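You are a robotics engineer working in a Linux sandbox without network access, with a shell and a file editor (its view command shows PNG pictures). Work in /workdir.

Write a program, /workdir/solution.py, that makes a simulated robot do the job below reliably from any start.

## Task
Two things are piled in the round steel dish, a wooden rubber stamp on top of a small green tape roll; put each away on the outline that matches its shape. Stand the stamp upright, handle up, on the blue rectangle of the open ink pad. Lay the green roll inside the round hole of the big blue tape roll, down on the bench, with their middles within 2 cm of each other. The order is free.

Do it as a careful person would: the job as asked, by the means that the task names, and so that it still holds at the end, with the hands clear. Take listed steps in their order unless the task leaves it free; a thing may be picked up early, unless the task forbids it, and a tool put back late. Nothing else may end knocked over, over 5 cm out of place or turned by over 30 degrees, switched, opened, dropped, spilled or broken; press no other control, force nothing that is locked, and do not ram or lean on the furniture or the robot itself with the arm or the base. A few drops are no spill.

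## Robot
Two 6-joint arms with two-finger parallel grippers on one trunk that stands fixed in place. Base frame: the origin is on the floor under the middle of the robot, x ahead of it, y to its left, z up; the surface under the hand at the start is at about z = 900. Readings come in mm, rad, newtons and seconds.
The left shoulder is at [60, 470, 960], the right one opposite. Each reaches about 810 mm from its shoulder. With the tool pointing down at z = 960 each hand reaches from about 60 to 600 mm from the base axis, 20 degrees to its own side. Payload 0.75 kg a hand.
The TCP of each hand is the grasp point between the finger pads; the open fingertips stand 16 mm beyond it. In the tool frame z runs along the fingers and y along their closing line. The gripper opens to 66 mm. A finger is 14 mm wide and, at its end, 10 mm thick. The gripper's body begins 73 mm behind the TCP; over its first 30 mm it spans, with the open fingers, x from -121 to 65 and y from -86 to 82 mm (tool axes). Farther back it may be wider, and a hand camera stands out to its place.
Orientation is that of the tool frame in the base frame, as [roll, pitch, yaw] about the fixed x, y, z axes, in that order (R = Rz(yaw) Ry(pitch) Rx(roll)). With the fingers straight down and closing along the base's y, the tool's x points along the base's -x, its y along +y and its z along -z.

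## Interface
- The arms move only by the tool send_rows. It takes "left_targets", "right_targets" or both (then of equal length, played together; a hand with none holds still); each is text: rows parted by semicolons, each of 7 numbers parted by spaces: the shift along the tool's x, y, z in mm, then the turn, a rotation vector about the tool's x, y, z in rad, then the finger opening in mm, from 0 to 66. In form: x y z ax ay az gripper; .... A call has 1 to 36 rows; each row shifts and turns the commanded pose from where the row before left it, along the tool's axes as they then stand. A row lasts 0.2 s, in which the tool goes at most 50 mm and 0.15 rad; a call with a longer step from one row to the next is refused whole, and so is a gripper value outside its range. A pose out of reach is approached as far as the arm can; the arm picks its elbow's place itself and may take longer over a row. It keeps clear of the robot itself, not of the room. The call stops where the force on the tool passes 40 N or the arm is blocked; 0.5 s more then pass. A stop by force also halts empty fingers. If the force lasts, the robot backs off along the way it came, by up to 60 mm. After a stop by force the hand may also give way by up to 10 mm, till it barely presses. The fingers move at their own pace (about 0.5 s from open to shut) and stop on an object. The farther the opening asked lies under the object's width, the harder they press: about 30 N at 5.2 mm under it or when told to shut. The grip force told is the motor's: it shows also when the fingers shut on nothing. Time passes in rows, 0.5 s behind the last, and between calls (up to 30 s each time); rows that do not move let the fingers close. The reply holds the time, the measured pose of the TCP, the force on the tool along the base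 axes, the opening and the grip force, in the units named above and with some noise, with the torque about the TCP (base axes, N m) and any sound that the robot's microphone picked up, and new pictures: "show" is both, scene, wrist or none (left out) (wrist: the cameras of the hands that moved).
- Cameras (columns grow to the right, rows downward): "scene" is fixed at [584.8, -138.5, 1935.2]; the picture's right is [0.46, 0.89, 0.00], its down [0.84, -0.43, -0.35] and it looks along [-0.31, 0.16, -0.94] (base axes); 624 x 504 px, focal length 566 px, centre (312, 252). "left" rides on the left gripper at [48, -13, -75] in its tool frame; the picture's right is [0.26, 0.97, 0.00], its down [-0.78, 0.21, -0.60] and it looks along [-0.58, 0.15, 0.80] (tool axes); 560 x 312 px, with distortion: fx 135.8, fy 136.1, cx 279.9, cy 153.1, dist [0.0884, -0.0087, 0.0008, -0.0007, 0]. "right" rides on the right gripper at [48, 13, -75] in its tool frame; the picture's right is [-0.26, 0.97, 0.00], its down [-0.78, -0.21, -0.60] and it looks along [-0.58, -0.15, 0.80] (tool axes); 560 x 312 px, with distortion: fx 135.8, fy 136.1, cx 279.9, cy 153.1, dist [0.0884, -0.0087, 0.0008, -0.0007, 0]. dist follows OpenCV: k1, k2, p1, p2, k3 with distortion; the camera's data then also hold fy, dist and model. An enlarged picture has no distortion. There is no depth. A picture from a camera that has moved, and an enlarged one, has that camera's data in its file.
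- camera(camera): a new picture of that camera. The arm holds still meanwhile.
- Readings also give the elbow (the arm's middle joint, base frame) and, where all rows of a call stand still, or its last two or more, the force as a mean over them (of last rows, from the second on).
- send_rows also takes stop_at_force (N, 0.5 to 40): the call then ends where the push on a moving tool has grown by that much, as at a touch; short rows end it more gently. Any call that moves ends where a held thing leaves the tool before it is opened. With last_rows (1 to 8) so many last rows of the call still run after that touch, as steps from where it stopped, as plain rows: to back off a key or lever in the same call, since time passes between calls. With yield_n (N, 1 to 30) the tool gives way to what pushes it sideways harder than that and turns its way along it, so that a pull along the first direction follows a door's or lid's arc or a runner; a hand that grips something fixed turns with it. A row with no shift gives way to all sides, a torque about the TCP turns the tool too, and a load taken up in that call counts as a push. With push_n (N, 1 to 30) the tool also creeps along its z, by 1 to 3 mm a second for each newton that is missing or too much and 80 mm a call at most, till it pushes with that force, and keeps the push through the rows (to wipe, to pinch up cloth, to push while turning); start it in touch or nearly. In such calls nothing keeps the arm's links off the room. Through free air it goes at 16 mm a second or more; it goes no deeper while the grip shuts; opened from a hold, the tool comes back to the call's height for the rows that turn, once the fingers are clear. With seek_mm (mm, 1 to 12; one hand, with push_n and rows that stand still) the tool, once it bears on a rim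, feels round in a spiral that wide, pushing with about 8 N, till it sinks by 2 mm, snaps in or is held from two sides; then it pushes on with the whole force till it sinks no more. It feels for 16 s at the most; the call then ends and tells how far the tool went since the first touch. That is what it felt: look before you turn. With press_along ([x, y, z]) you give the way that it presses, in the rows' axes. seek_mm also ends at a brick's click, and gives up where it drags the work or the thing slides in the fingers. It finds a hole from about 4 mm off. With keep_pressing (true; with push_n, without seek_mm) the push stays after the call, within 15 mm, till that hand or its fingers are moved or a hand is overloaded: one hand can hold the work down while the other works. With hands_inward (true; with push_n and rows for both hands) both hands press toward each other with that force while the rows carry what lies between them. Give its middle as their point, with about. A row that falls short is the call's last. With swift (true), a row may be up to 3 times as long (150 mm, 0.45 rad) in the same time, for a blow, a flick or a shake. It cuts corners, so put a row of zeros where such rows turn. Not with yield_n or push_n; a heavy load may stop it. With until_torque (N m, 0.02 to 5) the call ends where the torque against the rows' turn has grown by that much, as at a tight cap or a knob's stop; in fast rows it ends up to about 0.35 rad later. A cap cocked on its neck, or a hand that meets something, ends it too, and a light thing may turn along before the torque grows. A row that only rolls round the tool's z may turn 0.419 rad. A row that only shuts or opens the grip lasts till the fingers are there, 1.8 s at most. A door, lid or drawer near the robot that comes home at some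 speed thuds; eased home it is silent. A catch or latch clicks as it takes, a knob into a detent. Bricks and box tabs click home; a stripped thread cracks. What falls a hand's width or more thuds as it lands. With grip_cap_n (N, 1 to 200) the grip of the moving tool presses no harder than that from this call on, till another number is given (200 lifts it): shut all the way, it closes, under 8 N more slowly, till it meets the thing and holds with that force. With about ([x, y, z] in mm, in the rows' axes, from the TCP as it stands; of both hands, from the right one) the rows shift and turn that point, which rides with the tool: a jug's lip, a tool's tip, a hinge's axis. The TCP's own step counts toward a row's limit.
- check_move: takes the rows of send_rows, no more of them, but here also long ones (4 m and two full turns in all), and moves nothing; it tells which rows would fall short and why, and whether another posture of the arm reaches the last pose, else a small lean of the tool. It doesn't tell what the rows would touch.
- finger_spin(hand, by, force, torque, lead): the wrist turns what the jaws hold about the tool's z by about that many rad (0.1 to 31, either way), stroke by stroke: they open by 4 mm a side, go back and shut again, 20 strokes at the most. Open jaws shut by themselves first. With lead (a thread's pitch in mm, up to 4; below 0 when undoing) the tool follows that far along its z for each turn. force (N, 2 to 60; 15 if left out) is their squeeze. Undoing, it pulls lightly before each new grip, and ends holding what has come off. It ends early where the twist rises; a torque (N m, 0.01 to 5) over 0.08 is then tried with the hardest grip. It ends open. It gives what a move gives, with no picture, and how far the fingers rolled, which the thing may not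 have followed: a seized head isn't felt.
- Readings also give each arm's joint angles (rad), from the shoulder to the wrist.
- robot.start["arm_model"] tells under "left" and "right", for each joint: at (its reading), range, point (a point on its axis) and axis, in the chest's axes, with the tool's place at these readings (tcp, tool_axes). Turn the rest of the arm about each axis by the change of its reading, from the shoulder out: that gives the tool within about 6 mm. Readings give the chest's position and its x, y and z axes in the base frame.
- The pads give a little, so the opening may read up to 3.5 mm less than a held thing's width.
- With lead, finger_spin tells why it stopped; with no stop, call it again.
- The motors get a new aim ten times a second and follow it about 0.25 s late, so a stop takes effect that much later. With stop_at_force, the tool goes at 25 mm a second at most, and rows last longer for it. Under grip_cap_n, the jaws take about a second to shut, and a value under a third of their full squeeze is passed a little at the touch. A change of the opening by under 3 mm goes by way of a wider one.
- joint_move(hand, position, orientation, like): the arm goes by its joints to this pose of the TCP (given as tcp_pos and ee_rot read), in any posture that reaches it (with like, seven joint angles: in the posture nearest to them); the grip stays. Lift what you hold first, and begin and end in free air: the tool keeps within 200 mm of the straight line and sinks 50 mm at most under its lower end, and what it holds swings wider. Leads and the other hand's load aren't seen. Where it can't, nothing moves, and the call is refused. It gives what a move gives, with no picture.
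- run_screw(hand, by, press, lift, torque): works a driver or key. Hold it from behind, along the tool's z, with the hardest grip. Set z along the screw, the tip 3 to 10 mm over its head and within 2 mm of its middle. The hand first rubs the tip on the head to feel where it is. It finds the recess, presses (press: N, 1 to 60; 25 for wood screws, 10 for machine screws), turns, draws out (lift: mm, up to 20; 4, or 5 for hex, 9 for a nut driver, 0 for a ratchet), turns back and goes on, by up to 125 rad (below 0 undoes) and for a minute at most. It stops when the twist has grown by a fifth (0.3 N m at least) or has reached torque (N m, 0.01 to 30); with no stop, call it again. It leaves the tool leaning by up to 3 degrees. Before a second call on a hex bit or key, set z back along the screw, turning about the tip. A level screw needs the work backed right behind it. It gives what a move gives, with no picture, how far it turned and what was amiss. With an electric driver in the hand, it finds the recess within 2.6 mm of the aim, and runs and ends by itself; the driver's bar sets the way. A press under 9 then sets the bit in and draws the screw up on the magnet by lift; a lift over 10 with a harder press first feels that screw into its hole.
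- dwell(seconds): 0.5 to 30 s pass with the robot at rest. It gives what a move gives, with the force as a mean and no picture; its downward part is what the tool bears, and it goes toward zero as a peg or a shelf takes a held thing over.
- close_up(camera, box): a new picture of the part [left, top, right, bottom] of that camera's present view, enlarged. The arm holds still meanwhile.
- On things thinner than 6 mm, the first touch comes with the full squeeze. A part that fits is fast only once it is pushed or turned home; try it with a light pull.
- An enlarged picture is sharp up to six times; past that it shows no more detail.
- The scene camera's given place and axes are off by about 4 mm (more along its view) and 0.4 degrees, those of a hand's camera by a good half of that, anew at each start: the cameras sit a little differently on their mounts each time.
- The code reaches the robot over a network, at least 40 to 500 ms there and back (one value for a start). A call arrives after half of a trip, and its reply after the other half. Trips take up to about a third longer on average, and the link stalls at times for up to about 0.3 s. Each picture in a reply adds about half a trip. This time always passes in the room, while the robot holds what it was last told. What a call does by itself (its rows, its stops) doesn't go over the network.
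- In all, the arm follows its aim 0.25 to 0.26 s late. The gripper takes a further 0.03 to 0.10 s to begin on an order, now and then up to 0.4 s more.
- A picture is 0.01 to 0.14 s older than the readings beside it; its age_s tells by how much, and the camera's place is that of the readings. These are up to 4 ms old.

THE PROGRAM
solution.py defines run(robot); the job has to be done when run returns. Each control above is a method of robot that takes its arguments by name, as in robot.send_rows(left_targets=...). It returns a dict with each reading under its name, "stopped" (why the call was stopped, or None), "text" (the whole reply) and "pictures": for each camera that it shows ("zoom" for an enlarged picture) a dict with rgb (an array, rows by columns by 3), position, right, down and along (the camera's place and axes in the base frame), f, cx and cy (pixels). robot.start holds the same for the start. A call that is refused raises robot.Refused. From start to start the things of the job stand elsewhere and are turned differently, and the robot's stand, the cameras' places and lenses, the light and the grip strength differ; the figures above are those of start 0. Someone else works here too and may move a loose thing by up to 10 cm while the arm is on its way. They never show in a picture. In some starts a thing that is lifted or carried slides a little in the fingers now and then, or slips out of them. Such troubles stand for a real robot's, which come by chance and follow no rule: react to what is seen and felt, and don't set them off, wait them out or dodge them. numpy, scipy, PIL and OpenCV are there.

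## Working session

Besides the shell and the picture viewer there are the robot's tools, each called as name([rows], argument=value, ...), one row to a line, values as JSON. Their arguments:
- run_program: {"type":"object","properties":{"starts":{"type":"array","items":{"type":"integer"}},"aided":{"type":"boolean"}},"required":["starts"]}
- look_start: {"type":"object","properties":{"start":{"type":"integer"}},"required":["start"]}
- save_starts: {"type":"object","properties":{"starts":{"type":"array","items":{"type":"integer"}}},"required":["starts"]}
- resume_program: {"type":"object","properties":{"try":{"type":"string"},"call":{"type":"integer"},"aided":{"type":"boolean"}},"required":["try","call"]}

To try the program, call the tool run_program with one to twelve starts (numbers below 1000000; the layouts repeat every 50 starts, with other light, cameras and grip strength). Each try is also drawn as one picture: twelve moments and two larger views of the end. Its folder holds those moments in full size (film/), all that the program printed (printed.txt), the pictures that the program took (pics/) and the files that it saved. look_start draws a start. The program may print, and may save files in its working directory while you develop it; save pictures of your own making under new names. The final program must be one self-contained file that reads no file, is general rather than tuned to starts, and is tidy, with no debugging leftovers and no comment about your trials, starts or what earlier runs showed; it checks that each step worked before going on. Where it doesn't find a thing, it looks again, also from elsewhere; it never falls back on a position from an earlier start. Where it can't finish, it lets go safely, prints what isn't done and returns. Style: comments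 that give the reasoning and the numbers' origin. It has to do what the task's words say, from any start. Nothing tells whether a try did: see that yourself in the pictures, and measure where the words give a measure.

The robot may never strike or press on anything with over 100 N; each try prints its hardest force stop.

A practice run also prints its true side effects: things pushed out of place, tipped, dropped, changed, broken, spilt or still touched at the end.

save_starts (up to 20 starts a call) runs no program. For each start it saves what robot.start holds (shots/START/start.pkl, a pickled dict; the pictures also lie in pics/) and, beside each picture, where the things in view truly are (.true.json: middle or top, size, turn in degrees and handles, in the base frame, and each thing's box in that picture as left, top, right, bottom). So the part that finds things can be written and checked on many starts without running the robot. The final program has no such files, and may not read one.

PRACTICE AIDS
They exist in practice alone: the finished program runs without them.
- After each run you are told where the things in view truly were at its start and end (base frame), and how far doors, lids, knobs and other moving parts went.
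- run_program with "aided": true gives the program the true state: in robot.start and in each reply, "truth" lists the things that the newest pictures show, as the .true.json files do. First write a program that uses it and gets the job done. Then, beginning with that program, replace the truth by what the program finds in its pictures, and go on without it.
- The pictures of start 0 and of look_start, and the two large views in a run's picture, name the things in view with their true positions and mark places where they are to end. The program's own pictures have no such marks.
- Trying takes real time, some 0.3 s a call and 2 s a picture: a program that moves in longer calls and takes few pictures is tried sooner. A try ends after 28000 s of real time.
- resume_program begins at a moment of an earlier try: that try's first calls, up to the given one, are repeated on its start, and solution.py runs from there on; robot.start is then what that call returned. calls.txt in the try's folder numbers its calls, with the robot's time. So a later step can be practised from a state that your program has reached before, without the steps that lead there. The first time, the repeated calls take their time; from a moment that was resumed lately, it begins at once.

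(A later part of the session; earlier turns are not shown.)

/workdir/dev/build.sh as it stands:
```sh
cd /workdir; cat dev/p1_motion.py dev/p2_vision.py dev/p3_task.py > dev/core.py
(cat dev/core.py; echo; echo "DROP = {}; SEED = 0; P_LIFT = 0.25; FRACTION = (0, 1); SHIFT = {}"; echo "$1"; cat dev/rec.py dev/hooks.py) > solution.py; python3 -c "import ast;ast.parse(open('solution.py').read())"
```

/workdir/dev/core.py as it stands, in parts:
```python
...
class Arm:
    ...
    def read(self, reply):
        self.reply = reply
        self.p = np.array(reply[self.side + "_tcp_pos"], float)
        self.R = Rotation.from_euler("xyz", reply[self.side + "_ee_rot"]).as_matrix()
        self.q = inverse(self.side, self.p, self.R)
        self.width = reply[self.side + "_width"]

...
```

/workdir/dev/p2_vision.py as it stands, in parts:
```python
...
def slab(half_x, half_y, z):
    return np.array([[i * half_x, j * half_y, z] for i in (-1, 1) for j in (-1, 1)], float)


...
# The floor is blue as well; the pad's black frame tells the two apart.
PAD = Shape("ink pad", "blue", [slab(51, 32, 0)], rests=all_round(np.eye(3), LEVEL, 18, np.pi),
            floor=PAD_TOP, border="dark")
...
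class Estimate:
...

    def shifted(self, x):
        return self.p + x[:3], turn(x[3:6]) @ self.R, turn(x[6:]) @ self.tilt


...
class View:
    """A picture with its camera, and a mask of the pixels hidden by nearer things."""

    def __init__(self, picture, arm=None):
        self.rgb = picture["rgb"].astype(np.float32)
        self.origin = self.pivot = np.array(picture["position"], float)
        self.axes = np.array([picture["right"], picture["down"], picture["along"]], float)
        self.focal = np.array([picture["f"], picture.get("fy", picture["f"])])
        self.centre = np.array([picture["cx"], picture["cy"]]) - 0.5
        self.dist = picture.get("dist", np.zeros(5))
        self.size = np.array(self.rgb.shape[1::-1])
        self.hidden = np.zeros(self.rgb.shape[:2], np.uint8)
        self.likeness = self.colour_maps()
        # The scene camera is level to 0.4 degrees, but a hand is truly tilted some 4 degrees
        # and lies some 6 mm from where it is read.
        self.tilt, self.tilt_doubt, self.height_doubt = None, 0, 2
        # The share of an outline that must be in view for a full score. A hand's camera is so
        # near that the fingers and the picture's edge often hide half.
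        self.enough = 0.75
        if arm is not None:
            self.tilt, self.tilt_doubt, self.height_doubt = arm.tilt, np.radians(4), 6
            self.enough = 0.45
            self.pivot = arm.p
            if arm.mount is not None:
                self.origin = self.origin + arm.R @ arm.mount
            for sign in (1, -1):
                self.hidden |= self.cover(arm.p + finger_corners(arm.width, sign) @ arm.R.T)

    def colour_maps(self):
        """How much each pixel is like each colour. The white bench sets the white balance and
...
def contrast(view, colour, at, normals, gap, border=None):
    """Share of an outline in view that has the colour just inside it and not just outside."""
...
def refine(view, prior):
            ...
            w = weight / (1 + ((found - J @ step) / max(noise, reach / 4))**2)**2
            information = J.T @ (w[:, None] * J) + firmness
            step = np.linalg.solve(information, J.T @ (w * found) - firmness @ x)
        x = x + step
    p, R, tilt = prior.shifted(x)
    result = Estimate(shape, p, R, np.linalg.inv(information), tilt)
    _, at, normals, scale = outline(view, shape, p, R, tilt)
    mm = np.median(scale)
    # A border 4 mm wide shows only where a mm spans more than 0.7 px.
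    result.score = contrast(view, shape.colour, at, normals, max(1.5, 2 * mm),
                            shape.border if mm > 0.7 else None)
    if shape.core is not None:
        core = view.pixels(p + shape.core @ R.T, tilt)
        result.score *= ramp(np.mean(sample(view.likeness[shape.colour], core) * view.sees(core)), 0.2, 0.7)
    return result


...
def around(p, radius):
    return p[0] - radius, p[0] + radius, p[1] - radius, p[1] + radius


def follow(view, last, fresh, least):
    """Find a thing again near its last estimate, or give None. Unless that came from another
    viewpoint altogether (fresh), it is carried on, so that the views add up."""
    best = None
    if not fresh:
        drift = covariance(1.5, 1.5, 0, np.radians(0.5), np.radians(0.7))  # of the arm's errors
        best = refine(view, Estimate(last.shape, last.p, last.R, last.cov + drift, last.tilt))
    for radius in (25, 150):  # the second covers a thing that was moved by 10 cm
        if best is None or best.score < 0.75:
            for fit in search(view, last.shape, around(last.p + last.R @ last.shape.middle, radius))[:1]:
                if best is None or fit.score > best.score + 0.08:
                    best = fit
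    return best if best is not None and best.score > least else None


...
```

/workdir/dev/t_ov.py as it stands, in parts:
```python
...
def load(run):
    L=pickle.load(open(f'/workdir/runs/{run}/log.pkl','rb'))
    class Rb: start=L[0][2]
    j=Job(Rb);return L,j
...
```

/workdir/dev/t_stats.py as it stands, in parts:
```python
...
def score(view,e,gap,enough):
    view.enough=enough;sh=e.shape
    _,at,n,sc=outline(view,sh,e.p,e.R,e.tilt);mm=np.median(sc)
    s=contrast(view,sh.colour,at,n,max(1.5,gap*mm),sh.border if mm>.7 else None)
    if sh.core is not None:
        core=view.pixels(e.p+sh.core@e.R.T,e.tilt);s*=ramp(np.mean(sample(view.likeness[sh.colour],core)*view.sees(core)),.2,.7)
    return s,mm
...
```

```bash
cd /workdir; sed -n 1,330p dev/p3_task.py
```

```text
# ---------------------------------------------------------------------------------- planning

class Chore:
    """One thing, its place, and how the hand holds it."""

    def __init__(self, shape, home, side, handle, openings, widths, standoffs, hover, lean):
        self.shape, self.home, self.side = shape, home, side
        self.handle = np.array(handle, float)  # where the fingers grip, in the thing's frame
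        self.loose, self.tight = openings      # openings before and for the grip
        self.widths = widths                   # what the opening reads with the thing held
        self.standoffs = standoffs             # from how far back the grip is aimed, in turn
        self.hover = hover                     # from how high the setting down is aimed
        self.lean = lean                       # the tool's lean where reach leaves a choice
        self.tries, self.lifted = 0, False
        self.misses = []                       # sides and attitudes of grips that came to nothing


# The stamp is gripped across its knob (32 mm, less the pads' give). The green roll leaves only
# 7 mm round it in the blue one, too little for a finger, so it is held by spreading the fingers
# in its 34 mm hole. A lean of 0.3 keeps the gripper's motor over cups that stand behind.
def chores():
    return [Chore(STAMP, PAD, "right", (0, 0, 63), (56, 0), (22, 36), (110, 55), 25, 0.1),
            Chore(GREEN, BLUE, "left", (0, 0, 9.5), (0.5, 45), (6, 22), (130, 70, 38), 38, 0.3)]


# A carried thing's underside clears the dish by what the arm errs (10 mm) and a slide (15 mm).
CARRY = DISH_RIM + 25
CLUTTER = BENCH + 115  # the cups at the back of the bench are 108 mm high


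def hand_points(width):
    """Points on the fingers' edges and the gripper body's underside, in the tool frame."""
    points = [[x, y, -73] for x in np.linspace(-121, 65, 20) for y in np.linspace(-86, 82, 9)]
    for sign in (1, -1):
        tip, middle, root = finger_corners(width, sign).reshape(3, 4, 3)
        points += [*np.linspace(tip, middle, 6).reshape(-1, 3), *np.linspace(middle, root, 4).reshape(-1, 3)]
    return np.array(points)


def clears(points, dish, ground):
    """Whether points of the hand stay off the bench and the dish's wall. If the ground under a
    thing seems to be below the bench, the arm reads that much too low."""
    wall = np.abs(apart(points, dish) - DISH_RADIUS + 2) < 6
    return (points[:, 2] + max(0, BENCH - ground) > np.where(wall, DISH_RIM + 2, BENCH - 3)).all()


def ground_under(thing):
    return thing.p[2] + min(0, (thing.shape.points @ thing.R[2]).min())


def grip_point(chore, thing, along):
    """Where the TCP belongs when the fingers come along this direction."""
    handle, cosine = thing.p + thing.R @ chore.handle, abs(along @ thing.R[:, 2])
    if chore.shape is GREEN:
        # The fingertips (16 mm past the TCP) go to 5.5 mm short of the far face, and the
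        # fingers cross the roll's axis 2.5 mm before its middle.
        return handle - 2.5 * np.sign(along @ thing.R[:, 2]) * thing.R[:, 2] - (16 - 6.5 / cosine) * along
    # The knob sits 7 mm behind the TCP, so that it can slide some way before it is lost, unless
    # it lies so low that the fingertips, 14 mm wide, would come within 3 mm of the ground.
    room = handle[2] - ground_under(thing) - 3 - 7 * np.linalg.norm(along * FLAT)
    return handle + min(7, room / -along[2] - 16) * along


def as_held(chore, thing, p, R):
    """A thing's pose in the frame of a tool at p, R. Of a roll's two faces, the one toward the
    hand counts as its top."""
    if chore.shape is GREEN and R[:, 2] @ thing.R[:, 2] > 0:
        return R.T @ (thing.p + thing.R @ [0, 0, 19] - p), R.T @ thing.R @ rot_y(np.pi)
    return R.T @ (thing.p - p), R.T @ thing.R


class Goal:
    """A spot to set a thing down on, the attitudes allowed there with a cost for each, and the
    thing that marks the spot, if there is one."""

    def __init__(self, spot, attitudes, mark=None):
        self.spot, self.attitudes, self.mark = spot, attitudes, mark


ANY_YAW = all_round(np.eye(3), 0, 24)


def goal_on(mark):
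    if mark.shape is BLUE:
        return Goal(mark.p, ANY_YAW, mark)
    # Turned by 0.15 rad, the stamp still has 9 mm to spare on every side of the blue.
    yaw = heading_of(mark.R[:, 0])
    return Goal(mark.p, [(rot_z(yaw + half + off), 4 * abs(off))
                         for half in (0, np.pi) for off in (0, -0.15, 0.15)], mark)


def goal_lying(spot, thing):
    """Lay the stamp with its block pointing across the right arm's reach or away from it; from
    there that arm can stand it up."""
    axis = thing.R[:, 2]
    level = rot_y(np.pi / 2 - tip_of(thing.R)) @ rot_z(-heading_of(axis)) @ thing.R
    inward = heading_of(SHOULDER["right"] - spot)
    return Goal(spot, [(rot_z(inward + off) @ level, abs(off)) for off in (0, -0.3, 0.3, -0.6, 0.6)])


def carry_height(chore, p, R, held):
    """The TCP's height for carrying, however the thing is turned about its handle meanwhile."""
    handle = p + R @ (held[0] + held[1] @ chore.handle)
    hang = chore.handle[2] if chore.shape is STAMP else 31 * np.sin(tip_of(R @ held[1])) + 9.5
    return CARRY + hang + p[2] - handle[2]


def stance(side, chore, held, goal, start, dish, least):
    """The best tool pose that sets a held thing down on a goal, coming from the pose start:
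    its cost, p and R. The cost is infinite if none keeps the margin least to the joints' limits."""
    best, body = (np.inf, None, None), hand_points(chore.loose)
    for thing_R, cost in goal.attitudes:
        R = thing_R @ held[1].T
        cost += 0.3 * angle_between(start[1], R)
        if cost >= best[0]:
            continue
        p = chore.shape.resting(goal.spot, thing_R) - R @ held[0]
        over = np.array([p[0], p[1], carry_height(chore, p, R, held)])
        room = min(margin(side, q, R) for q in (p, over))
        if room < least:
            continue
        points = p + body @ R.T
        # Tall things stand at the back of the bench, so low parts of the hand should not reach
        # farther back than 75 mm past the spot.
        overhang = points[points[:, 2] < CLUTTER, 0].max() - goal.spot[0] - 75
        cost += max(0, overhang) / 40 + 3 * max(0, 0.15 - room)
        if cost < best[0] and clears(points, dish, goal.spot[2]) and all(
                margin(side, *pose) > least - 0.1 for pose in path(side, *start, over, R, 100)):
            best = cost, p, R
    return best


def grips(side, chore, thing, dish):
    """All tool poses in which an arm can grip a thing and lift it, with a cost for each."""
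    found, body, axis = [], hand_points(chore.loose), thing.R[:, 2]
    radial = heading_of(thing.p - SHOULDER[side])
    upright = tip_of(thing.R) < 0.3
    for aside in np.radians(np.arange(-40, 41, 10) if upright else np.arange(-180, 180, 10)):
        for lean in np.radians(np.arange(5, 51, 2.5) if upright else np.arange(-40, 61, 5)):
            R = attitude(radial + aside, lean)
            # The fingers close across the thing's axis. They come at the knob from anywhere but
            # the block's side, and at the hole from within 42 degrees of its axis.
            facing = -R[:, 2] @ axis
            if abs(R[:, 1] @ axis) > 0.3 or (facing < -0.2 if chore.shape is STAMP else abs(facing) < 0.74):
                continue
            p = grip_point(chore, thing, R[:, 2])
            held = as_held(chore, thing, p, R)
            lifted = np.array([p[0], p[1], carry_height(chore, p, R, held)])
            room = min(margin(side, q, R) for q in (p, lifted, p - chore.standoffs[0] * R[:, 2]))
            if room > 0.05 and clears(p + body @ R.T, dish, ground_under(thing)):
                cost = (4 * abs(lean - chore.lean * upright) + 0.5 * abs(aside) + 3 * abs(R[:, 1] @ axis)
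                        + 3 * max(0, 0.15 - room)
                        + sum(s == side and angle_between(R, S) < 0.2 for s, S in chore.misses))
                found.append((cost, lifted, R, held))
    return sorted(found, key=lambda grip: grip[0])


def best_grip(side, chore, thing, goals, dish):
    """The grip that serves best for the first of the goals it can reach: R and goal, or None."""
    options = grips(side, chore, thing, dish)
    for goal in goals:
        best, least = None, np.inf
        for cost, lifted, R, held in options:
            if cost >= least:
                break
            cost += stance(side, chore, held, goal, (lifted, R), dish, 0.06)[0]
            if cost < least:
                best, least = (R, goal), cost
        if best:
            return best
    return None


def is_home(view, chore, mark):
    """Whether a close view shows the thing properly at its place."""
    view.hide(mark) if mark.shape is BLUE else None
    cov = covariance(8, 2, np.radians(5), np.radians(10), 0)
    thing = max((refine(view, Estimate(chore.shape, mark.p + mark.R @ [x, 0, 0], mark.R, cov, mark.tilt))
                 for x in (0, -10, 10)), key=lambda fit: fit.score)
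    p, R = mark.R.T @ (thing.p - mark.p), mark.R.T @ thing.R
    if thing.score < 0.55 or tip_of(R) > np.radians(8):
        return False
    if chore.shape is GREEN:
        # The hole leaves 7 mm of play. A roll caught on its edge would be tipped by 24 degrees.
        return np.hypot(*p[:2]) < 12
    return (np.abs(p + slab(31, 15, 0) @ R.T)[:, :2] < (48, 29)).all()  # on the 96 x 58 mm of ink


# ------------------------------------------------------------------------------------ acting

class Job:
    TRIES = 8  # for each thing; standing a fallen stamp up and placing it can take three

    def __init__(self, robot):
        self.robot = robot
        self.arms = {side: Arm(robot, side) for side in SHOULDER}
        for arm in self.arms.values():
            self.calibrate(arm, robot.start["pictures"][arm.side])
        self.scene = self.bench = View(robot.start["pictures"]["scene"])
        self.dish = None
        self.seen = {}     # where each shape was last seen
        self.mirages = []  # shapes and places that a close look did not bear out

    # Looking

    def calibrate(self, arm, picture):
        """The fingers' places in the picture tell how the camera sits on its mount, which
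        differs by about 2 mm and a quarter of a degree."""
        cov = covariance(2.3, 2.3, np.radians(0.25), np.radians(0.25), 0)
        fingers = refine(View(picture), Estimate(finger_outlines(arm.side, arm.width), arm.p, arm.R, cov))
        if fingers.score > 0.5:
            arm.mount = arm.R.T @ (arm.p - fingers.p)

    def hand_view(self, arm):
        """The picture that came with the arm's last move."""
        picture = arm.reply["pictures"][arm.side]
        if arm.mount is None and arm.width > 60:
            self.calibrate(arm, picture)
        return View(picture, arm)

    def zoom(self, p):
        """An enlarged scene picture that spans 200 mm in height round a point."""
        half = self.scene.size / self.scene.size[1] * 100 * self.scene.focal / np.linalg.norm(p - self.scene.origin)
        centre = np.clip(self.scene.pixels(p), half, self.scene.size - half)
        box = [int(v) for v in (*(centre - half), *(centre + half))]
        return View(self.robot.close_up(camera="scene", box=box)["pictures"]["zoom"])

    def belief(self, fit):
        return fit.score - 0.15 * sum(shape is fit.shape and apart(p, fit.p) < 40 for shape, p in self.mirages)

    def scene_search(self, shape):
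        """Find likely places in the whole scene and check them enlarged. Give the best fit and
        its view, or None."""
        self.scene = View(self.robot.camera(camera="scene")["pictures"]["scene"])
        checked = []
        for rough in search(self.scene, shape, WORK_AREA):
            if rough.score < 0.3 or any(self.belief(fit) > max(0.7, rough.score) for fit, _ in checked):
                break
            middle = rough.p + rough.R @ shape.middle
            view = self.zoom(middle)
            checked += [(fit, view) for fit in search(view, shape, around(middle, 25))[:1]]
        return max(checked, key=lambda pair: self.belief(pair[0]), default=None)

    def locate(self, shape, side):
        """Find a thing; if the scene camera cannot, the hands look down from several places,
        which also takes the arms out of its way. Give the fit and the view."""
        best = self.scene_search(shape)
        other = "left" if side == "right" else "right"
        for hand, x, y in ((side, 260, 280), (side, 290, 60), (side, 400, 330), (other, 260, 280), (other, 290, 60)):
            if best and self.belief(best[0]) > 0.6:
                break
            arm = self.arms[hand]
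            self.park(but=arm)
            p = np.array([x, y * np.sign(SHOULDER[hand][1]), 1120])
            self.go(arm, p, attitude(heading_of(p - SHOULDER[hand]), 0.05), step=40, show="wrist")
            view = self.hand_view(arm)
            found = [best, self.scene_search(shape), *((fit, view) for fit in search(view, shape, WORK_AREA))]
            best = max(filter(None, found), key=lambda pair: self.belief(pair[0]), default=None)
        if not best or best[0].score < 0.5:
            raise Setback(f"the {shape.name} is nowhere to be seen")
        self.seen[shape] = best[0].p
        return best

    def see_held(self, arm, view, chore, held):
        """Measure how the thing sits in the fingers. It is centred between them, but may have
        slid along them, and may have swung round the line that joins them."""
        pivot, spread = held[0] + held[1] @ chore.handle, np.array([4, 1.5, 5, *np.radians([4, 10, 6])])
        best = None
        for swing in np.radians([0, -20, 20, -40, 40, -60, 60, -80, 80]):
            R = arm.R @ rot_y(swing) @ held[1]
            lever = R @ chore.handle
            mix = np.block([[arm.R, np.cross(lever, arm.R.T).T], [np.zeros((3, 3)), arm.R]])
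            cov = covariance(0, 0, 0, 0, 0)
            cov[:6, :6] = mix @ np.diag(spread**2) @ mix.T
            fit = refine(view, Estimate(chore.shape, arm.p + arm.R @ pivot - lever, R, cov))
            if best is None or fit.score > best.score + 0.1:
                best = fit
            if best.score > 0.7:
                break
        view.hide(best)
        return as_held(chore, best, arm.p, arm.R) if best.score > 0.45 else held

    # Moving

    def go(self, arm, p, R, **options):
        if margin(arm.side, p, R) < -0.08:
            raise Setback("a pose is out of reach")
        if not arm.move(p, R, **options):
            raise Setback(f"the {arm.side} arm was held up")

    def creep(self, arm, p, R, way, start, end):
        """Go from p + start * way to p + end * way in 4 mm steps until something is in the way,
        and tell how far the tool got. Friction drowns the force readings, so a touch is told by
        the tool trailing 5 mm, which is about 11 N."""
        lag = 2.0
        for depth in np.linspace(start, end, int(np.ceil((end - start) / 4)) + 1):
            self.go(arm, p + depth * way, R, step=12, learn=False)
            behind = depth - (arm.p - p) @ way
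            lag = min(lag, max(behind, -1.0))
            if behind - lag > 5:
                break
        return (arm.p - p) @ way

    def holds(self, arm, chore):
        return arm.opening == chore.tight and chore.widths[0] < arm.width < chore.widths[1]

    def check_hold(self, arm, chore):
        if not self.holds(arm, chore):
            raise Setback(f"the {chore.shape.name} is not in the fingers")

    def withdraw(self, arm):
        """Back out along the fingers, and open wide only above everything on the bench."""
        if arm.p[2] < CLUTTER + 15:
            arm.move(arm.p - 40 * arm.R[:, 2], arm.R, step=10)
            arm.move(arm.p + max(10, CLUTTER + 30 - arm.p[2]) * UP, arm.R)

    def park(self, but=None):
        """Hands high and off to their sides, out of the other's and the scene camera's way."""
        for arm in self.arms.values():
            p = np.array([250, 450 * np.sign(SHOULDER[arm.side][1]), 1150])
            if arm is not but and np.linalg.norm(arm.p - p) > 30:
                self.withdraw(arm)
                for _ in range(2):
                    if arm.move(p, attitude(0, 0), step=40, opening=66):
                        break

    # Handling
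```

```bash
cd /workdir; sed -n '331,$p' dev/p3_task.py
```

```text
    def spots(self, chore, thing):
        """A few free places on the bench: roomy, handy for the thing's own arm, near the thing."""
        spots, room = free_spots(self.bench)
        cost = (np.abs(apart(spots, SHOULDER[chore.side]) - 430) / 100 + apart(spots, thing) / 200
                + np.maximum(0, 80 - room) / 15 + np.maximum(0, spots[:, 0] - 420) / 50)
        chosen = []
        for spot in spots[np.argsort(cost)]:
            if len(chosen) < 8 and all(apart(spot, other) > 50 for other in chosen):
                chosen.append(spot)
        return chosen

    def plan(self, chore, thing, mark):
        """Choose the arm, its attitude and the goal. What cannot go straight to its place is
        first set down upright on the free bench, by either arm; a fallen stamp that points the
        wrong way even for that is first laid down pointing the right way."""
        sides = sorted(self.arms, key=lambda side: side != chore.side)
        spots = self.spots(chore, thing.p)
        choices = [(side, [Goal(spot, ANY_YAW) for spot in spots]) for side in sides]
        if chore.shape is GREEN or tip_of(thing.R) < 0.5:
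            choices.insert(0, (chore.side, [goal_on(mark)]))
        else:
            choices += [(side, [goal_lying(spot, thing) for spot in spots]) for side in sides]
        for side, goals in choices:
            found = best_grip(side, chore, thing, goals, self.dish)
            if found:
                return self.arms[side], *found
        self.mirages.append((chore.shape, thing.p))
        raise Setback(f"the {chore.shape.name} cannot be reached")

    def aim(self, chore, thing, mark):
        """Close in on a thing by looks from nearer and nearer. Give the arm, its attitude, the
        goal and the thing's estimate; or None if the thing turns out to be at its place."""
        stage, arm = 0, None
        for _ in range(10):
            if stage == 0:
                self.dish = self.dish if chore.lifted else thing.p
                planned, (arm, R, goal), along = thing, self.plan(chore, thing, mark), None
                self.park(but=arm)
            along = R[:, 2] if stage == 0 else thing.tilt @ R[:, 2]
            p = grip_point(chore, thing, along)
            back = p - chore.standoffs[min(stage, len(chore.standoffs) - 1)] * along
            if stage == 0 and back[2] < CLUTTER and apart(back, arm.p) > 60:
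                self.go(arm, back + (CLUTTER + 30 - back[2]) * UP, R, opening=66)
            self.go(arm, back, R, opening=66, show="wrist")
            view = self.hand_view(arm)
            last, thing = thing, follow(view, thing, stage == 0, 0.42)
            if thing is None:
                self.mirages.append((chore.shape, last.p))
                raise Setback(f"the {chore.shape.name} is not where it was seen")
            arm.tilt, self.seen[chore.shape] = thing.tilt, thing.p
            if stage == 0 and apart(thing.p, mark.p) < 50:
                near = follow(view, mark, True, 0.5)
                if near and is_home(view, chore, near):
                    return None
            jump = np.linalg.norm(grip_point(chore, thing, thing.tilt @ R[:, 2]) - p)
            if jump > 25 or abs(planned.R[:, 2] @ thing.R[:, 2]) < 0.95:
                stage = 0  # it is not as planned for
            elif stage >= len(chore.standoffs) - 1 and jump < 5:
                return arm, R, goal, thing
            else:
                stage += 1
        raise Setback(f"the {chore.shape.name} does not keep its place")

    def pick(self, arm, R, chore, thing):
        """Grip and lift; give the thing's pose in the tool frame."""
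        along = thing.tilt @ R[:, 2]
        p = grip_point(chore, thing, along)
        arm.grip(chore.loose)
        self.go(arm, p - 22 * along, R, step=12)
        # Fingers that land on the roll instead of in its hole stop 13 mm short.
        if self.creep(arm, p, R, along, -12, 0) < -8:
            raise Setback(f"the fingers did not get down to the {chore.shape.name}")
        held = as_held(chore, thing, arm.p, thing.tilt @ arm.R)
        arm.grip(chore.tight)
        self.check_hold(arm, chore)
        chore.lifted = True
        self.go(arm, arm.p * FLAT + carry_height(chore, arm.p, R, held) * UP, R, step=12, show="wrist")
        self.check_hold(arm, chore)
        return self.see_held(arm, self.hand_view(arm), chore, held)

    def place(self, arm, chore, held, goal):
        """Carry a thing to a goal, line it up by looks from high and from low, and set it down."""
        start, high, arm.tilt = (arm.p, arm.R), True, np.eye(3)
        for look in range(10):
            cost, p, R = stance(arm.side, chore, held, goal, (arm.p, arm.tilt @ arm.R), self.dish, -0.04)
            if p is None:
                raise Setback(f"the {chore.shape.name} cannot be set down as it sits in the fingers")
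            rise, R = carry_height(chore, p, R, held) - p[2], arm.tilt.T @ R
            if not high and apart(p, arm.p) < 4 and angle_between(R, arm.R) < 0.07 and low:
                reached = self.creep(arm, p, R, -UP, min(-12, 8 - chore.hover), 12 if goal.mark else 24)
                self.check_hold(arm, chore)
                if reached > (-11 if goal.mark else -20):
                    return self.release(arm, chore)
                self.go(arm, arm.p + 20 * UP, R, step=12)  # it met something too early
            # From high up the hand stands back a little, or its leaning camera would miss the mark.
            over = p + rise * (UP - 0.8 * R[:, 2] * FLAT * bool(goal.mark)) if high else p + chore.hover * UP
            self.go(arm, over, R, step=20, show="wrist")
            self.check_hold(arm, chore)
            view = self.hand_view(arm)
            held, low, high = self.see_held(arm, view, chore, held), not high, False
            if goal.mark:
                mark = follow(view, goal.mark, not low, 0.6)
                if mark is None or apart(mark.p, goal.spot) > 25:
                    self.go(arm, p + rise * UP, R, step=20)
                    high = True
                if mark is None:
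                    self.go(arm, *start, step=20)  # out of the scene camera's way
                    mark = (self.scene_search(chore.home) or [None])[0]
                    if mark is None or mark.score < 0.5:
                        raise Setback(f"the {chore.home.name} is not where it was seen")
                goal, arm.tilt = goal_on(mark), mark.tilt
        raise Setback(f"the {chore.shape.name} could not be lined up with its place")

    def release(self, arm, chore):
        arm.move(arm.p, arm.R, learn=False)  # ease off, or the hand would jump on letting go
        arm.grip(chore.loose)
        self.withdraw(arm)

    def set_aside(self, arm, chore, held):
        """Free the hand of a thing that cannot go where it was meant to."""
        for spot in self.spots(chore, arm.p) + [self.seen[chore.shape] * FLAT + chore.shape.floor * UP]:
            try:
                if self.holds(arm, chore):
                    arm.move(arm.p * FLAT + carry_height(chore, arm.p, arm.R, held) * UP, arm.R, step=12)
                    self.place(arm, chore, held, Goal(spot, ANY_YAW))
            except Setback:
                continue
        if self.holds(arm, chore):  # as a last resort, straight down until it touches
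            for _ in range(3):
                before = arm.p[2]
                arm.move(arm.p - 10 * UP, arm.R, step=5, learn=False)
            self.release(arm, chore)

    def advance(self, chore):
        """Check a thing, and move it once if it is not at its place. Tell whether it was."""
        mark, view = self.locate(chore.home, chore.side)
        if view.tilt is None and is_home(view, chore, mark):
            return True
        if chore.tries == self.TRIES:
            return False
        self.bench = self.scene
        chore.tries += 1
        aimed = self.aim(chore, self.locate(chore.shape, chore.side)[0], mark)
        if aimed is None:
            return True
        arm, R, goal, thing = aimed
        held = as_held(chore, thing, grip_point(chore, thing, R[:, 2]), R)
        try:
            held = self.pick(arm, R, chore, thing)
            self.place(arm, chore, held, goal)
        except Setback:
            chore.misses.append((arm.side, R))
            self.set_aside(arm, chore, held)
            raise
        return False


def run(robot):
    job, todo = Job(robot), chores()
    while True:
        undone = []
        for chore in todo:
            job.park()
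            tries = chore.tries
            try:
                done = job.advance(chore)
            except Setback as setback:
                print(f"Setback: {setback}.")
                done, chore.tries = False, min(max(chore.tries, tries + 1), Job.TRIES)
            if not done:
                undone.append(chore)
                if tries < Job.TRIES:
                    break
        else:
            break
    job.park()
    for chore in undone:
        print(f"Not done: the {chore.shape.name} is not at its place in the {chore.home.name}.")
    if not undone:
        print("Done: the stamp stands on the ink pad and the green roll lies in the blue roll.")
```

```bash
cd /workdir; cat dev/rec.py dev/hooks.py dev/v; cat dev/t_scene.py; cat dev/t_stats.py; cat dev/t_st2.py; ls runs | tail -30
```

```text
import pickle, builtins, traceback
np.set_printoptions(precision=1, suppress=True, linewidth=220)
_F = open('dev.txt', 'w')
def dbg(*a):
    builtins.print(*a, file=_F, flush=True)
class Rec:
    def __init__(s, r):
        s._r = r; s.start = r.start; s.Refused = r.Refused; s.log = [('start', {}, r.start)]
    def __getattr__(s, n):
        def f(**k):
            if n == 'send_rows': k = s.inject(k)
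            o = getattr(s._r, n)(**k); s.log.append((n, k, o)); i = len(s.log) - 1
            if n == 'send_rows':
                for h in ('left', 'right'):
                    if h + '_targets' in k:
                        dbg(f'#{i}', h[0], 't', o['clock'], 'rows', k[h + '_targets'].count(';') + 1, 'p', o[h + '_tcp_pos'], 'F', np.int32(o[h + '_ft_force']), 'w', o[h + '_width'], o[h + '_gripper_force'], o['stopped'] or '', *[l for l in o['text'].split('\n') if not any(l.startswith(x) for x in ('clock', 'left_', 'right_', 'chest', 'left joints', 'right joints'))])
            else:
                dbg(f'#{i}', n, k)
            for t in o.get('truth') or []:
                if t['name'] in WATCH and s.seen.get((t['name'], 'top' in t)) != (v := (t.get('centre', t.get('top')), t['yaw'], t.get('tilt'))):
                    s.seen[t['name'], 'top' in t] = v; dbg('      TRUE', t['name'], *v)
            return o
        return f
    seen = {}
    drops = None
    def inject(s, k):
        if s.drops is None:
            s.rng = np.random.default_rng(SEED + int(abs(s.start['left_tcp_pos'][0] * 1000 + s.start['right_tcp_pos'][1] * 37)))
            s.drops = {name: [(int(s.rng.random() > P_LIFT), s.rng.uniform(*FRACTION)) for _ in range(n)] for name, n in DROP.items()}; s.count = {'stamp': 0, 'green': 0}
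        h = 'left' if 'left_targets' in k else 'right'
        rows = [r.split() for r in k[h + '_targets'].split(';')]; w = s.log[-1][2].get(h + '_width', 0)
        name = 'stamp' if float(rows[0][6]) == 0 and 22 < w < 36 else 'green' if float(rows[0][6]) == 45 and 6 < w < 22 else None
        if name and len(rows) >= 4 and s.drops.get(name):
            which, f = s.drops[name][0]
            if s.count[name] == which:
                s.drops[name].pop(0); s.count[name] = 0
                first = int(f * len(rows))
                for r in rows[first:]: r[6] = '56' if name == 'stamp' else '0.5'
                dbg('   ** DROP', name, 'call', which, 'row', first, 'of', len(rows))
                return {**k, h + '_targets': '; '.join(' '.join(r) for r in rows)}
            s.count[name] += 1
        return k
WATCH = ('rubber stamp', 'insulating tape', 'steel sample dish', 'masking tape', 'ink pad')
_run = run; _LOG = []
def run(robot):
    r = Rec(robot); _LOG[:] = [r.log]
    try: _run(r)
    except BaseException: dbg(traceback.format_exc()); raise
    finally: pickle.dump(r.log, open('log.pkl', 'wb'))

def _d(e): return 'None' if e is None else '%s p %s yaw %.0f tip %.1f ax %.0f E %s s %.2f' % (e.shape.name, e.p, np.degrees(heading_of(e.R[:,0])), np.degrees(tip_of(e.R)), np.degrees(heading_of(e.R[:,2])), np.degrees(rotvec(e.tilt)), e.score)
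def _att(r): return 'lean %.0f toward %.0f nose %.0f' % (np.degrees(np.arccos(-r[2, 2])), np.degrees(heading_of(r[:,2])), np.degrees(heading_of(-r[:, 0])))
def _wrap(cls, n, fmt):
    f = globals()[n] if cls is None else getattr(cls, n)
    def g(*a, **k):
        try: r = f(*a, **k)
        except Setback as e:
            dbg('   !!', n, e); raise
        t = fmt(r, a)
        if t is not None: dbg('   >', n, t)
        return r
    if cls is None: globals()[n] = g
    else: setattr(cls, n, g)
_wrap(Job, 'locate', lambda r, a: _d(r[0]))
_wrap(None, 'search', lambda r, a: ('wrist ' if a[0].tilt is not None else 'scene ' if a[2] is WORK_AREA else 'zoom ') + a[1].name + ' ' + ' '.join('%s:%.2f/%.0f' % (np.int32(e.p), e.score, np.degrees(tip_of(e.R))) for e in r))
_wrap(None, 'follow', lambda r, a: _d(r))
_wrap(None, 'is_home', lambda r, a: '%s %s' % (a[1].shape.name, r))
_wrap(Job, 'see_held', lambda r, a: 'handle %s axis %s' % (r[0] + r[1] @ a[3].handle, np.degrees(r[1][:, 2])))
_wrap(Job, 'creep', lambda r, a: '%.1f' % r)
_wrap(Job, 'calibrate', lambda r, a: '%s' % (a[1].mount,))
_wrap(Job, 'plan', lambda r, a: '%s %s -> %s %s' % (r[0].side, _att(r[1]), r[2].spot, r[2].mark.shape.name if r[2].mark else 'upright' if r[2].attitudes is ANY_YAW else 'lying'))
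_wrap(Job, 'place', lambda r, a: None)
_wrap(Job, 'advance', lambda r, a: '%s %s' % (a[1].shape.name, r))

def _overlay(view, e, tag):
    if e is None: return
    c = view.pixels(e.p + e.R @ e.shape.middle, e.tilt)
    _, at, n, sc = outline(view, e.shape, e.p, e.R, e.tilt)
    s = float(np.clip(150 / (np.ptp(at, axis=0).max() / 2 + 12), 0.4, 5))
    M = np.array([[s, 0, 160 - s * c[0]], [0, s, 160 - s * c[1]]])
    im = cv2.warpAffine(view.rgb.astype(np.uint8), M, (320, 320), flags=cv2.INTER_CUBIC)
    for a, v in zip(at, view.sees(at)): cv2.circle(im, tuple(np.int32((M @ [*a, 1]) * 16)), 14, (255, 0, 0) if v else (255, 255, 0), -1, cv2.LINE_AA, 4)
    cv2.putText(im, '%d %s %.2f' % (len(_LOG[0]) - 1, tag, e.score), (3, 14), 0, 0.5, (255, 0, 255), 2)
    cv2.imwrite('ov_%03d_%s.png' % (len(_LOG[0]) - 1, tag), im[..., ::-1])
_wrap(None, 'follow', lambda r, a: _overlay(a[0], r, 'follow' + a[1].shape.name[0]))
_wrap(Job, 'locate', lambda r, a: _overlay(r[1], r[0], 'locate' + a[1].name[0]))
_hide = View.hide
def _h(self, thing):
    if thing.shape is not BLUE: _overlay(self, thing, 'held')
    _hide(self, thing)
View.hide = _h
#!/bin/sh
# v RUN [from-line] [count] [extra exclude]: the log without the move rows; TRUE lines only before a > line
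grep -vE "^#|calibrate|search|${4:-zzzz}" /workdir/runs/$1/dev.txt | awk '/TRUE/{t[$2 $3 ($NF=="None")]=$0; next} {for(k in t){print t[k]}; delete t; print}' | sed -E 's/\.0\b//g; s/  +/ /g; s/E \[-?0\. +-?0\. +-?0\.\] //' | cut -c1-150 | tail -n +${2:-1} | head -${3:-80}
import sys,pickle,json,time
exec(open('/workdir/dev/core.py').read())
np.set_printoptions(precision=1,suppress=True,linewidth=200)
def overlay(view,es,s=1):
    im=cv2.resize(view.rgb.astype(np.uint8),None,fx=s,fy=s,interpolation=cv2.INTER_CUBIC)
    for e in es:
        _,at,n,_=outline(view,e.shape,e.p,e.R,e.tilt)
        for a,v in zip(at,view.sees(at)): cv2.circle(im,tuple(np.int32(((a+.5)*s-.5)*16)),12,(255,0,0) if v else (255,255,0),-1,cv2.LINE_AA,4)
    return im
def one(s):
    d=pickle.load(open(f'/workdir/shots/{s}/start.pkl','rb'));T=json.load(open(f'/workdir/shots/{s}/pics/000_scene.true.json'))['things']
    v=View(d['pictures']['scene']);o=[];t0=time.time()
    for sh,n,k in((STAMP,'rubber stamp','centre'),(PAD,'ink pad','top'),(BLUE,'masking tape','centre')):
        t=[x for x in T if x['name']==n and k in x][0]
        es=search(v,sh,WORK_AREA)
        o.append(' '.join(('T' if apart(e.p+e.R@sh.middle,np.array(t[k]))<35 else 'f')+'%.2f'%e.score+('a' if tip_of(e.R)>.2 else '') for e in es))
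    return f'{s:2d} '+' | '.join(o)+' %.1fs %d'%(time.time()-t0,len(free_spots(v)))
if __name__=='__main__':
    from multiprocessing import Pool
    cv2.setNumThreads(1)
    print('\n'.join(Pool(4).map(one,range(40))))
exec(open('/workdir/dev/t_scene.py').read().split("if __name__")[0])
import glob
class FA:
    def __init__(s,side,reply,mount):
        s.side=side;Arm.read(s,reply);s.mount=mount;s.tilt=np.eye(3)
NAME={'stamp':('rubber stamp','centre'),'green roll':('insulating tape','centre'),'blue roll':('masking tape','centre'),'ink pad':('ink pad','top')}
def views(run):
    L=pickle.load(open(f'/workdir/runs/{run}/log.pkl','rb'))
    class Rb: start=L[0][2]
    j=Job(Rb);tr={}
    for i,(c,k,o) in enumerate(L):
        for t in o.get('truth') or []:
            for n,(tn,key) in NAME.items():
                if t['name']==tn and key in t: tr[n]=np.array(t[key])
        for cam,pic in (o.get('pictures') or {}).items():
            if cam=='zoom': yield i,'zoom',View(pic),dict(tr)
            elif cam!='scene' and o[cam+'_width']>60: yield i,'wrist',View(pic,FA(cam,o,j.arms[cam].mount)),dict(tr)
def score(view,e,gap,enough):
    view.enough=enough;sh=e.shape
    _,at,n,sc=outline(view,sh,e.p,e.R,e.tilt);mm=np.median(sc)
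    s=contrast(view,sh.colour,at,n,max(1.5,gap*mm),sh.border if mm>.7 else None)
    if sh.core is not None:
        core=view.pixels(e.p+sh.core@e.R.T,e.tilt);s*=ramp(np.mean(sample(view.likeness[sh.colour],core)*view.sees(core)),.2,.7)
    return s,mm
def one(run):
    out=[];last=[]
    for i,kind,v,tr in views(run):
        key=np.r_[v.origin,v.axes[2]*1000,v.centre]
        if any(np.abs(key-k).max()<12 for k in last): continue
        last.append(key)
        v.enough=.7
        for sh in (STAMP,PAD,GREEN):
            for e in search(v,sh,WORK_AREA):
                if e.score<.35: continue
                d=apart(e.p+e.R@sh.middle,tr[sh.name])
                out.append((run,i,kind,sh.name,d,np.degrees(tip_of(e.R)),e.p,[score(v,e,g,.7)[0] for g in(2,1.2,.8)],score(v,e,2,.7)[1]));v.enough=.7
    return out
if __name__=='__main__':
    from multiprocessing import Pool
    cv2.setNumThreads(1)
    R=sum(Pool(2).map(one,['011_start9','011_start10','011_start11','011_start16','010_start21','010_start7'],1),[])
    pickle.dump(R,open('/tmp/stats.pkl','wb'))
import pickle,numpy as np
np.set_printoptions(precision=2,suppress=True,linewidth=200)
R=pickle.load(open('/tmp/stats.pkl','rb'))
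for sh in('stamp','ink pad','green roll'):
  for kind,lo,hi in(('zoom',0,9),('wrist',.6,9),('wrist',0,.6)):
    for lab,f in(('true',lambda r:r[4]<30),('false',lambda r:r[4]>70)):
        S=np.array([r[7] for r in R if r[3]==sh and r[2]==kind and lo<r[8]<=hi and f(r)])
        if len(S): print(sh,kind,lo,lab,len(S),*[np.percentile(S[:,k],[10,25,50] if lab=='true' else [50,90,100]) for k in range(3)])
002_start1
004_start6
005_start6
006_start0
006_start36
007_start36
008_start12
008_start20
009_start1
009_start2
009_start20
009_start3
009_start4
009_start5
009_start7
009_start8
010_start16
010_start21
010_start7
011_start10
011_start11
011_start16
011_start9
```

```bash
cd /workdir; cat dev/mont.py; python3 --version; python3 dev/mont.py 3 0.8 shots/{0,9,10,11,20,27}/pics/000_scene.png; python3 - <<E
import json
T=json.load(open('/workdir/shots/11/pics/000_scene.true.json'))['things']
for t in T: print({k:v for k,v in t.items() if k!='box'})
E
```

```text
import sys
from PIL import Image, ImageDraw
import os
def mont(fs,out,cols=3,scale=1.0):
    ims=[Image.open(f).convert('RGB') for f in fs]
    w=int(max(i.width for i in ims)*scale);h=int(max(i.height for i in ims)*scale)
    rows=(len(ims)+cols-1)//cols
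    m=Image.new('RGB',(w*cols,h*rows))
    for k,(i,f) in enumerate(zip(ims,fs)):
        i=i.resize((int(i.width*scale),int(i.height*scale)),Image.LANCZOS)
        ImageDraw.Draw(i).text((3,3),'/'.join(f.split('/')[-3::2]),fill=(255,0,0))
        m.paste(i,((k%cols)*w,(k//cols)*h))
    m.save(out)
if __name__=='__main__':
    mont(sys.argv[3:],'/workdir/dev/m.png',int(sys.argv[1]),float(sys.argv[2]))
Python 3.13.15
{'name': 'rubber stamp', 'centre': [338.0, 50.0, 965.0], 'size': [62.0, 32.0, 78.0], 'yaw': -90.0, 'tilt': 0, 'foot_top_z': [926.0, 1004.0], 'handles': [[338.0, 50.0, 987.0]]}
{'name': 'ink pad', 'top': [358.0, -210.0, 914.0], 'size': [96.0, 58.0], 'yaw': 163.0}
{'name': 'insulating tape', 'centre': [338.0, 50.0, 916.0], 'size': [62.0, 62.0, 19.0], 'yaw': -90.0, 'tilt': 0, 'foot_top_z': [907.0, 926.0]}
{'name': 'white front bench', 'centre': [640.0, 235.0, 885.0], 'size': [1630.0, 720.0, 30.0], 'yaw': -90.0, 'tilt': 0, 'foot_top_z': [870.0, 900.0]}
{'name': 'masking tape', 'centre': [325.0, 301.0, 912.0], 'size': [112.0, 112.0, 25.0], 'yaw': -90.0, 'tilt': 0, 'foot_top_z': [900.0, 925.0]}
{'name': 'steel sample dish', 'centre': [338.0, 50.0, 925.0], 'size': [120.0, 117.0, 51.0], 'yaw': -90.0, 'tilt': 0, 'foot_top_z': [900.0, 951.0]}
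{'name': 'ink pad', 'centre': [347.0, -245.0, 908.0], 'size': [110.0, 144.0, 16.0], 'yaw': 163.0, 'tilt': 0, 'foot_top_z': [900.0, 916.0]}
{'name': 'plastic cup', 'centre': [563.0, 270.0, 953.0], 'size': [71.0, 71.0, 105.0], 'yaw': -105.0, 'tilt': 0, 'foot_top_z': [900.0, 1005.0]}
{'name': 'cup lid', 'centre': [610.0, -205.0, 1004.0], 'size': [81.0, 81.0, 9.0], 'yaw': -85.0, 'tilt': 0, 'foot_top_z': [999.0, 1008.0]}
{'name': 'plastic cup', 'centre': [610.0, -205.0, 953.0], 'size': [71.0, 71.0, 105.0], 'yaw': -85.0, 'tilt': 0, 'foot_top_z': [900.0, 1005.0]}
{'name': 'cracked cup', 'centre': [648.0, 350.0, 953.0], 'size': [71.0, 71.0, 105.0], 'yaw': -85.0, 'tilt': 0, 'foot_top_z': [900.0, 1005.0]}
{'name': 'plastic cup', 'centre': [605.0, -300.0, 953.0], 'size': [71.0, 71.0, 105.0], 'yaw': -65.0, 'tilt': 0, 'foot_top_z': [900.0, 1005.0]}
```

View /workdir/dev/m.png

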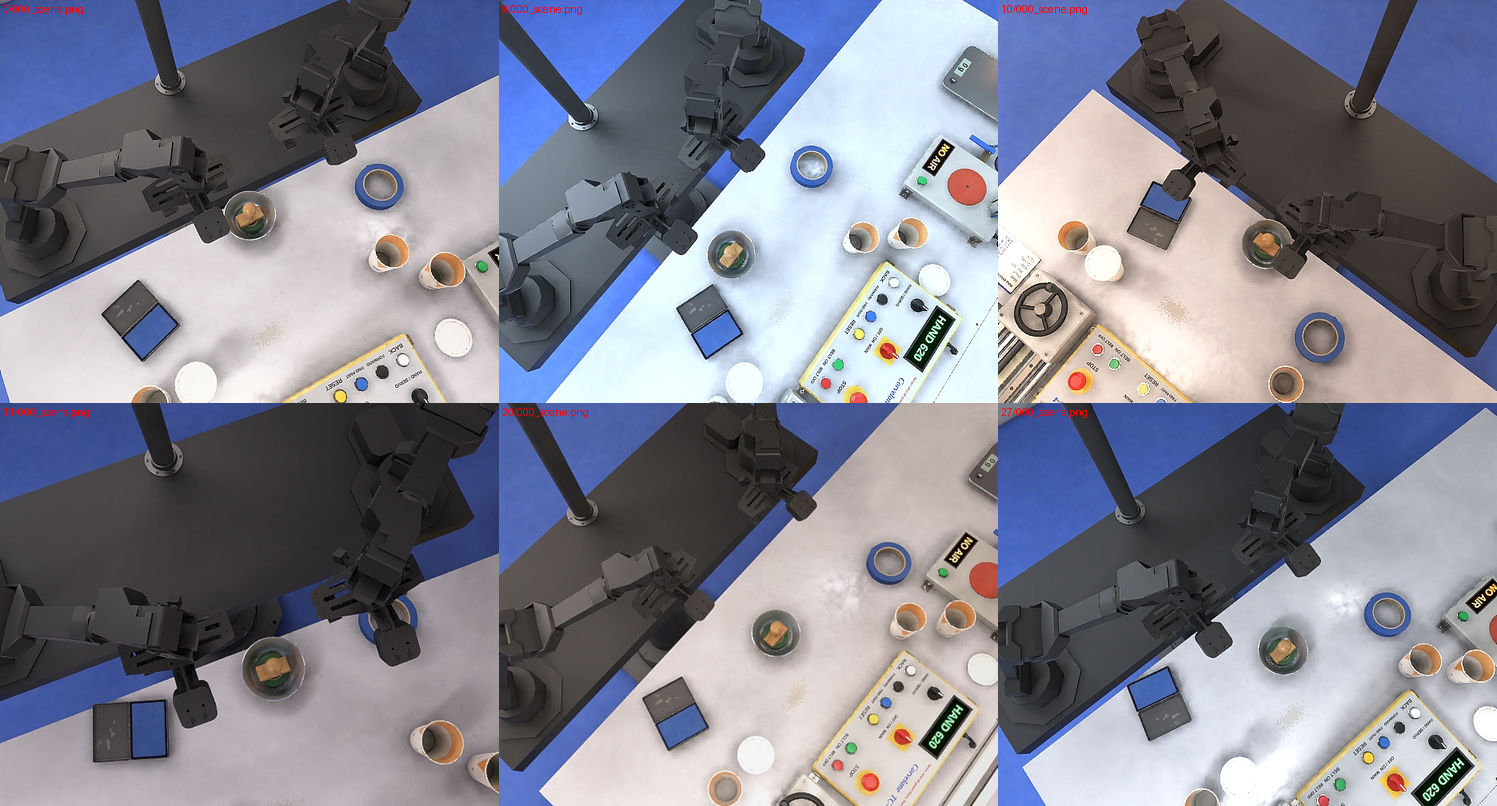

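```bash
cd /workdir; ls runs/008_start20; cat runs/008_start20/printed.txt | cut -c1-200 | head -50; cat runs/008_start20/dev.txt 2>/dev/null | cut -c1-170 | grep -v "ink pad\|masking\|steel" | sed -n 14,45p
```

```text
calls.txt
dev.txt
film
film.png
log.pkl
pics
printed.txt
solution.py
the arm was stopped: stopped in row 8 (right hand): the held thing left the tool; the commanded pose is now the measured one
#6 r t 16.8 rows 3 p [455.7, 48.0, 986.9] F [-16 -16  -1] w 60.0 0.2 
#7 r t 17.7 rows 1 p [456.3, 54.6, 980.4] F [-16 -18  -3] w 60.0 0.0 
#8 r t 18.6 rows 1 p [455.8, 57.1, 977.4] F [-17 -18  -3] w 60.0 0.1 
#9 r t 19.6 rows 1 p [456.8, 59.1, 977.4] F [-3 -4  1] w 60.0 0.1 
   > creep -0.1
#10 r t 21.2 rows 1 p [456.8, 60.5, 977.7] F [2 2 5] w 29.8 32.7 
      TRUE rubber stamp [461.0, 51.0, 965.0] -90.0 1
#11 r t 22.9 rows 5 p [455.3, 60.7, 1029.3] F [-19 -20  -8] w 29.9 32.8 
      TRUE rubber stamp [458.0, 51.0, 1009.0] -88.0 1
   > see_held p [51.6 -2.9 43.7] axis [-41.9   1.4] s 0.71
#12 r t 26.6 rows 14 p [357.0, -108.5, 1031.8] F [12 14  1] w 29.9 33.1 
      TRUE rubber stamp [330.0, -107.0, 1020.0] -167.0 52
      TRUE insulating tape [459.0, 47.0, 916.0] -90.0 0
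#13 r t 28.9 rows 15 p [346.5, -180.4, 1027.5] F [-10 -12  -3] w 0.0 23.8 stopped in row 8 (right hand): the held thing left the tool; the commanded pose is now the measu
      TRUE rubber stamp [172.0, -231.0, 216.0] -132.0 68
#14 camera {'camera': 'scene'}
#15 camera {'camera': 'scene'}
```

```bash
cd /workdir; mkdir -p dev/old/v2; cp dev/p?_*.py dev/hooks.py dev/rec.py dev/old/v2/
python3 - <<'E'
import re
p='dev/p2_vision.py';s=open(p).read()
def rep(a,b):
    global s
    assert s.count(a)==1,(a,s.count(a)); s=s.replace(a,b)
rep('[slab(51, 32, 0)]','[slab(48, 29, 0)]')
rep('''    """A picture with its camera, and a mask of the pixels hidden by nearer things."""

    def __init__(self, picture, arm=None):
''','''    """A picture with its camera, and a mask of the pixels hidden by nearer things. enough is
    the share of an outline that must be in view for a full score."""

    def __init__(self, picture, arm=None, enough=0.75):
''')
rep('''        self.likeness = self.colour_maps()
''','''        self.likeness, self.enough = self.colour_maps(), enough
''')
rep('''        # The share of an outline that must be in view for a full score. A hand's camera is so
        # near that the fingers and the picture's edge often hide half.
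        self.enough = 0.75
''','')
rep('''            self.enough = 0.45
''','')
rep('''    # A border 4 mm wide shows only where a mm spans more than 0.7 px.
    result.score = contrast(view, shape.colour, at, normals, max(1.5, 2 * mm),
''','''    # Look-alikes seldom fit to 1.2 mm. A narrow border shows only where a mm spans over 0.7 px.
    result.score = contrast(view, shape.colour, at, normals, max(1.5, 1.2 * mm),
''')
rep('''    def shifted(self, x):''','''    def middle(self):
        return self.p + self.R @ self.shape.middle

    def shifted(self, x):''')
rep('around(last.p + last.R @ last.shape.middle, radius)','around(last.middle(), radius)')
open(p,'w').write(s)
E
cat dev/p1_motion.py dev/p2_vision.py dev/p3_task.py > dev/core.py
sed -i 's/for g in(2,1.2,.8)/for g in(2,1.5,1.2)/; s/for sh in (STAMP,PAD,GREEN)/for sh in (STAMP,PAD,GREEN,BLUE)/' dev/t_stats.py; sed -i "s/for sh in('stamp','ink pad','green roll')/for sh in('stamp','ink pad','green roll','blue roll')/" dev/t_st2.py
time OMP_NUM_THREADS=1 python3 dev/t_stats.py; python3 dev/t_st2.py
```

```text
stamp zoom 0 true 28 [0.49 0.63 0.81] [0.47 0.59 0.81] [0.44 0.59 0.79]
stamp zoom 0 false 23 [0.61 0.77 0.79] [0.57 0.69 0.74] [0.54 0.64 0.69]
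stamp wrist 0.6 true 44 [0.56 0.77 0.86] [0.55 0.76 0.8 ] [0.55 0.75 0.79]
stamp wrist 0.6 false 25 [0.51 0.62 0.72] [0.47 0.57 0.7 ] [0.46 0.57 0.7 ]
stamp wrist 0 true 10 [0.58 0.61 0.65] [0.58 0.61 0.65] [0.58 0.61 0.65]
stamp wrist 0 false 151 [0.6  0.74 0.82] [0.6  0.74 0.82] [0.6  0.74 0.82]
ink pad zoom 0 true 23 [0.39 0.39 0.49] [0.39 0.39 0.47] [0.38 0.39 0.41]
ink pad zoom 0 false 3 [0.38 0.43 0.44] [0.38 0.43 0.44] [0.38 0.43 0.44]
ink pad wrist 0.6 true 30 [0.46 0.65 0.69] [0.44 0.64 0.69] [0.44 0.6  0.68]
ink pad wrist 0.6 false 13 [0.4  0.49 0.5 ] [0.39 0.49 0.5 ] [0.39 0.49 0.5 ]
ink pad wrist 0 true 16 [0.41 0.44 0.58] [0.41 0.44 0.58] [0.41 0.44 0.58]
ink pad wrist 0 false 61 [0.45 0.57 0.78] [0.45 0.57 0.78] [0.45 0.57 0.78]
green roll zoom 0 true 22 [0.51 0.64 0.82] [0.51 0.6  0.8 ] [0.48 0.6  0.77]
green roll wrist 0.6 true 57 [0.42 0.62 0.85] [0.41 0.59 0.81] [0.41 0.59 0.81]
green roll wrist 0 true 11 [0.37 0.38 0.43] [0.37 0.38 0.43] [0.37 0.38 0.43]
green roll wrist 0 false 1 [0.44 0.44 0.44] [0.44 0.44 0.44] [0.44 0.44 0.44]
blue roll zoom 0 true 8 [0.61 0.78 0.91] [0.61 0.78 0.91] [0.6  0.77 0.91]
blue roll wrist 0.6 true 12 [0.78 0.81 0.84] [0.76 0.77 0.78] [0.72 0.75 0.77]
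blue roll wrist 0 true 16 [0.49 0.6  0.68] [0.49 0.6  0.68] [0.49 0.6  0.68]
blue roll wrist 0 false 3 [0.48 0.48 0.49] [0.48 0.48 0.49] [0.48 0.48 0.49]
real	6m48.837s
user	12m33.968s
sys	0m29.473s
```

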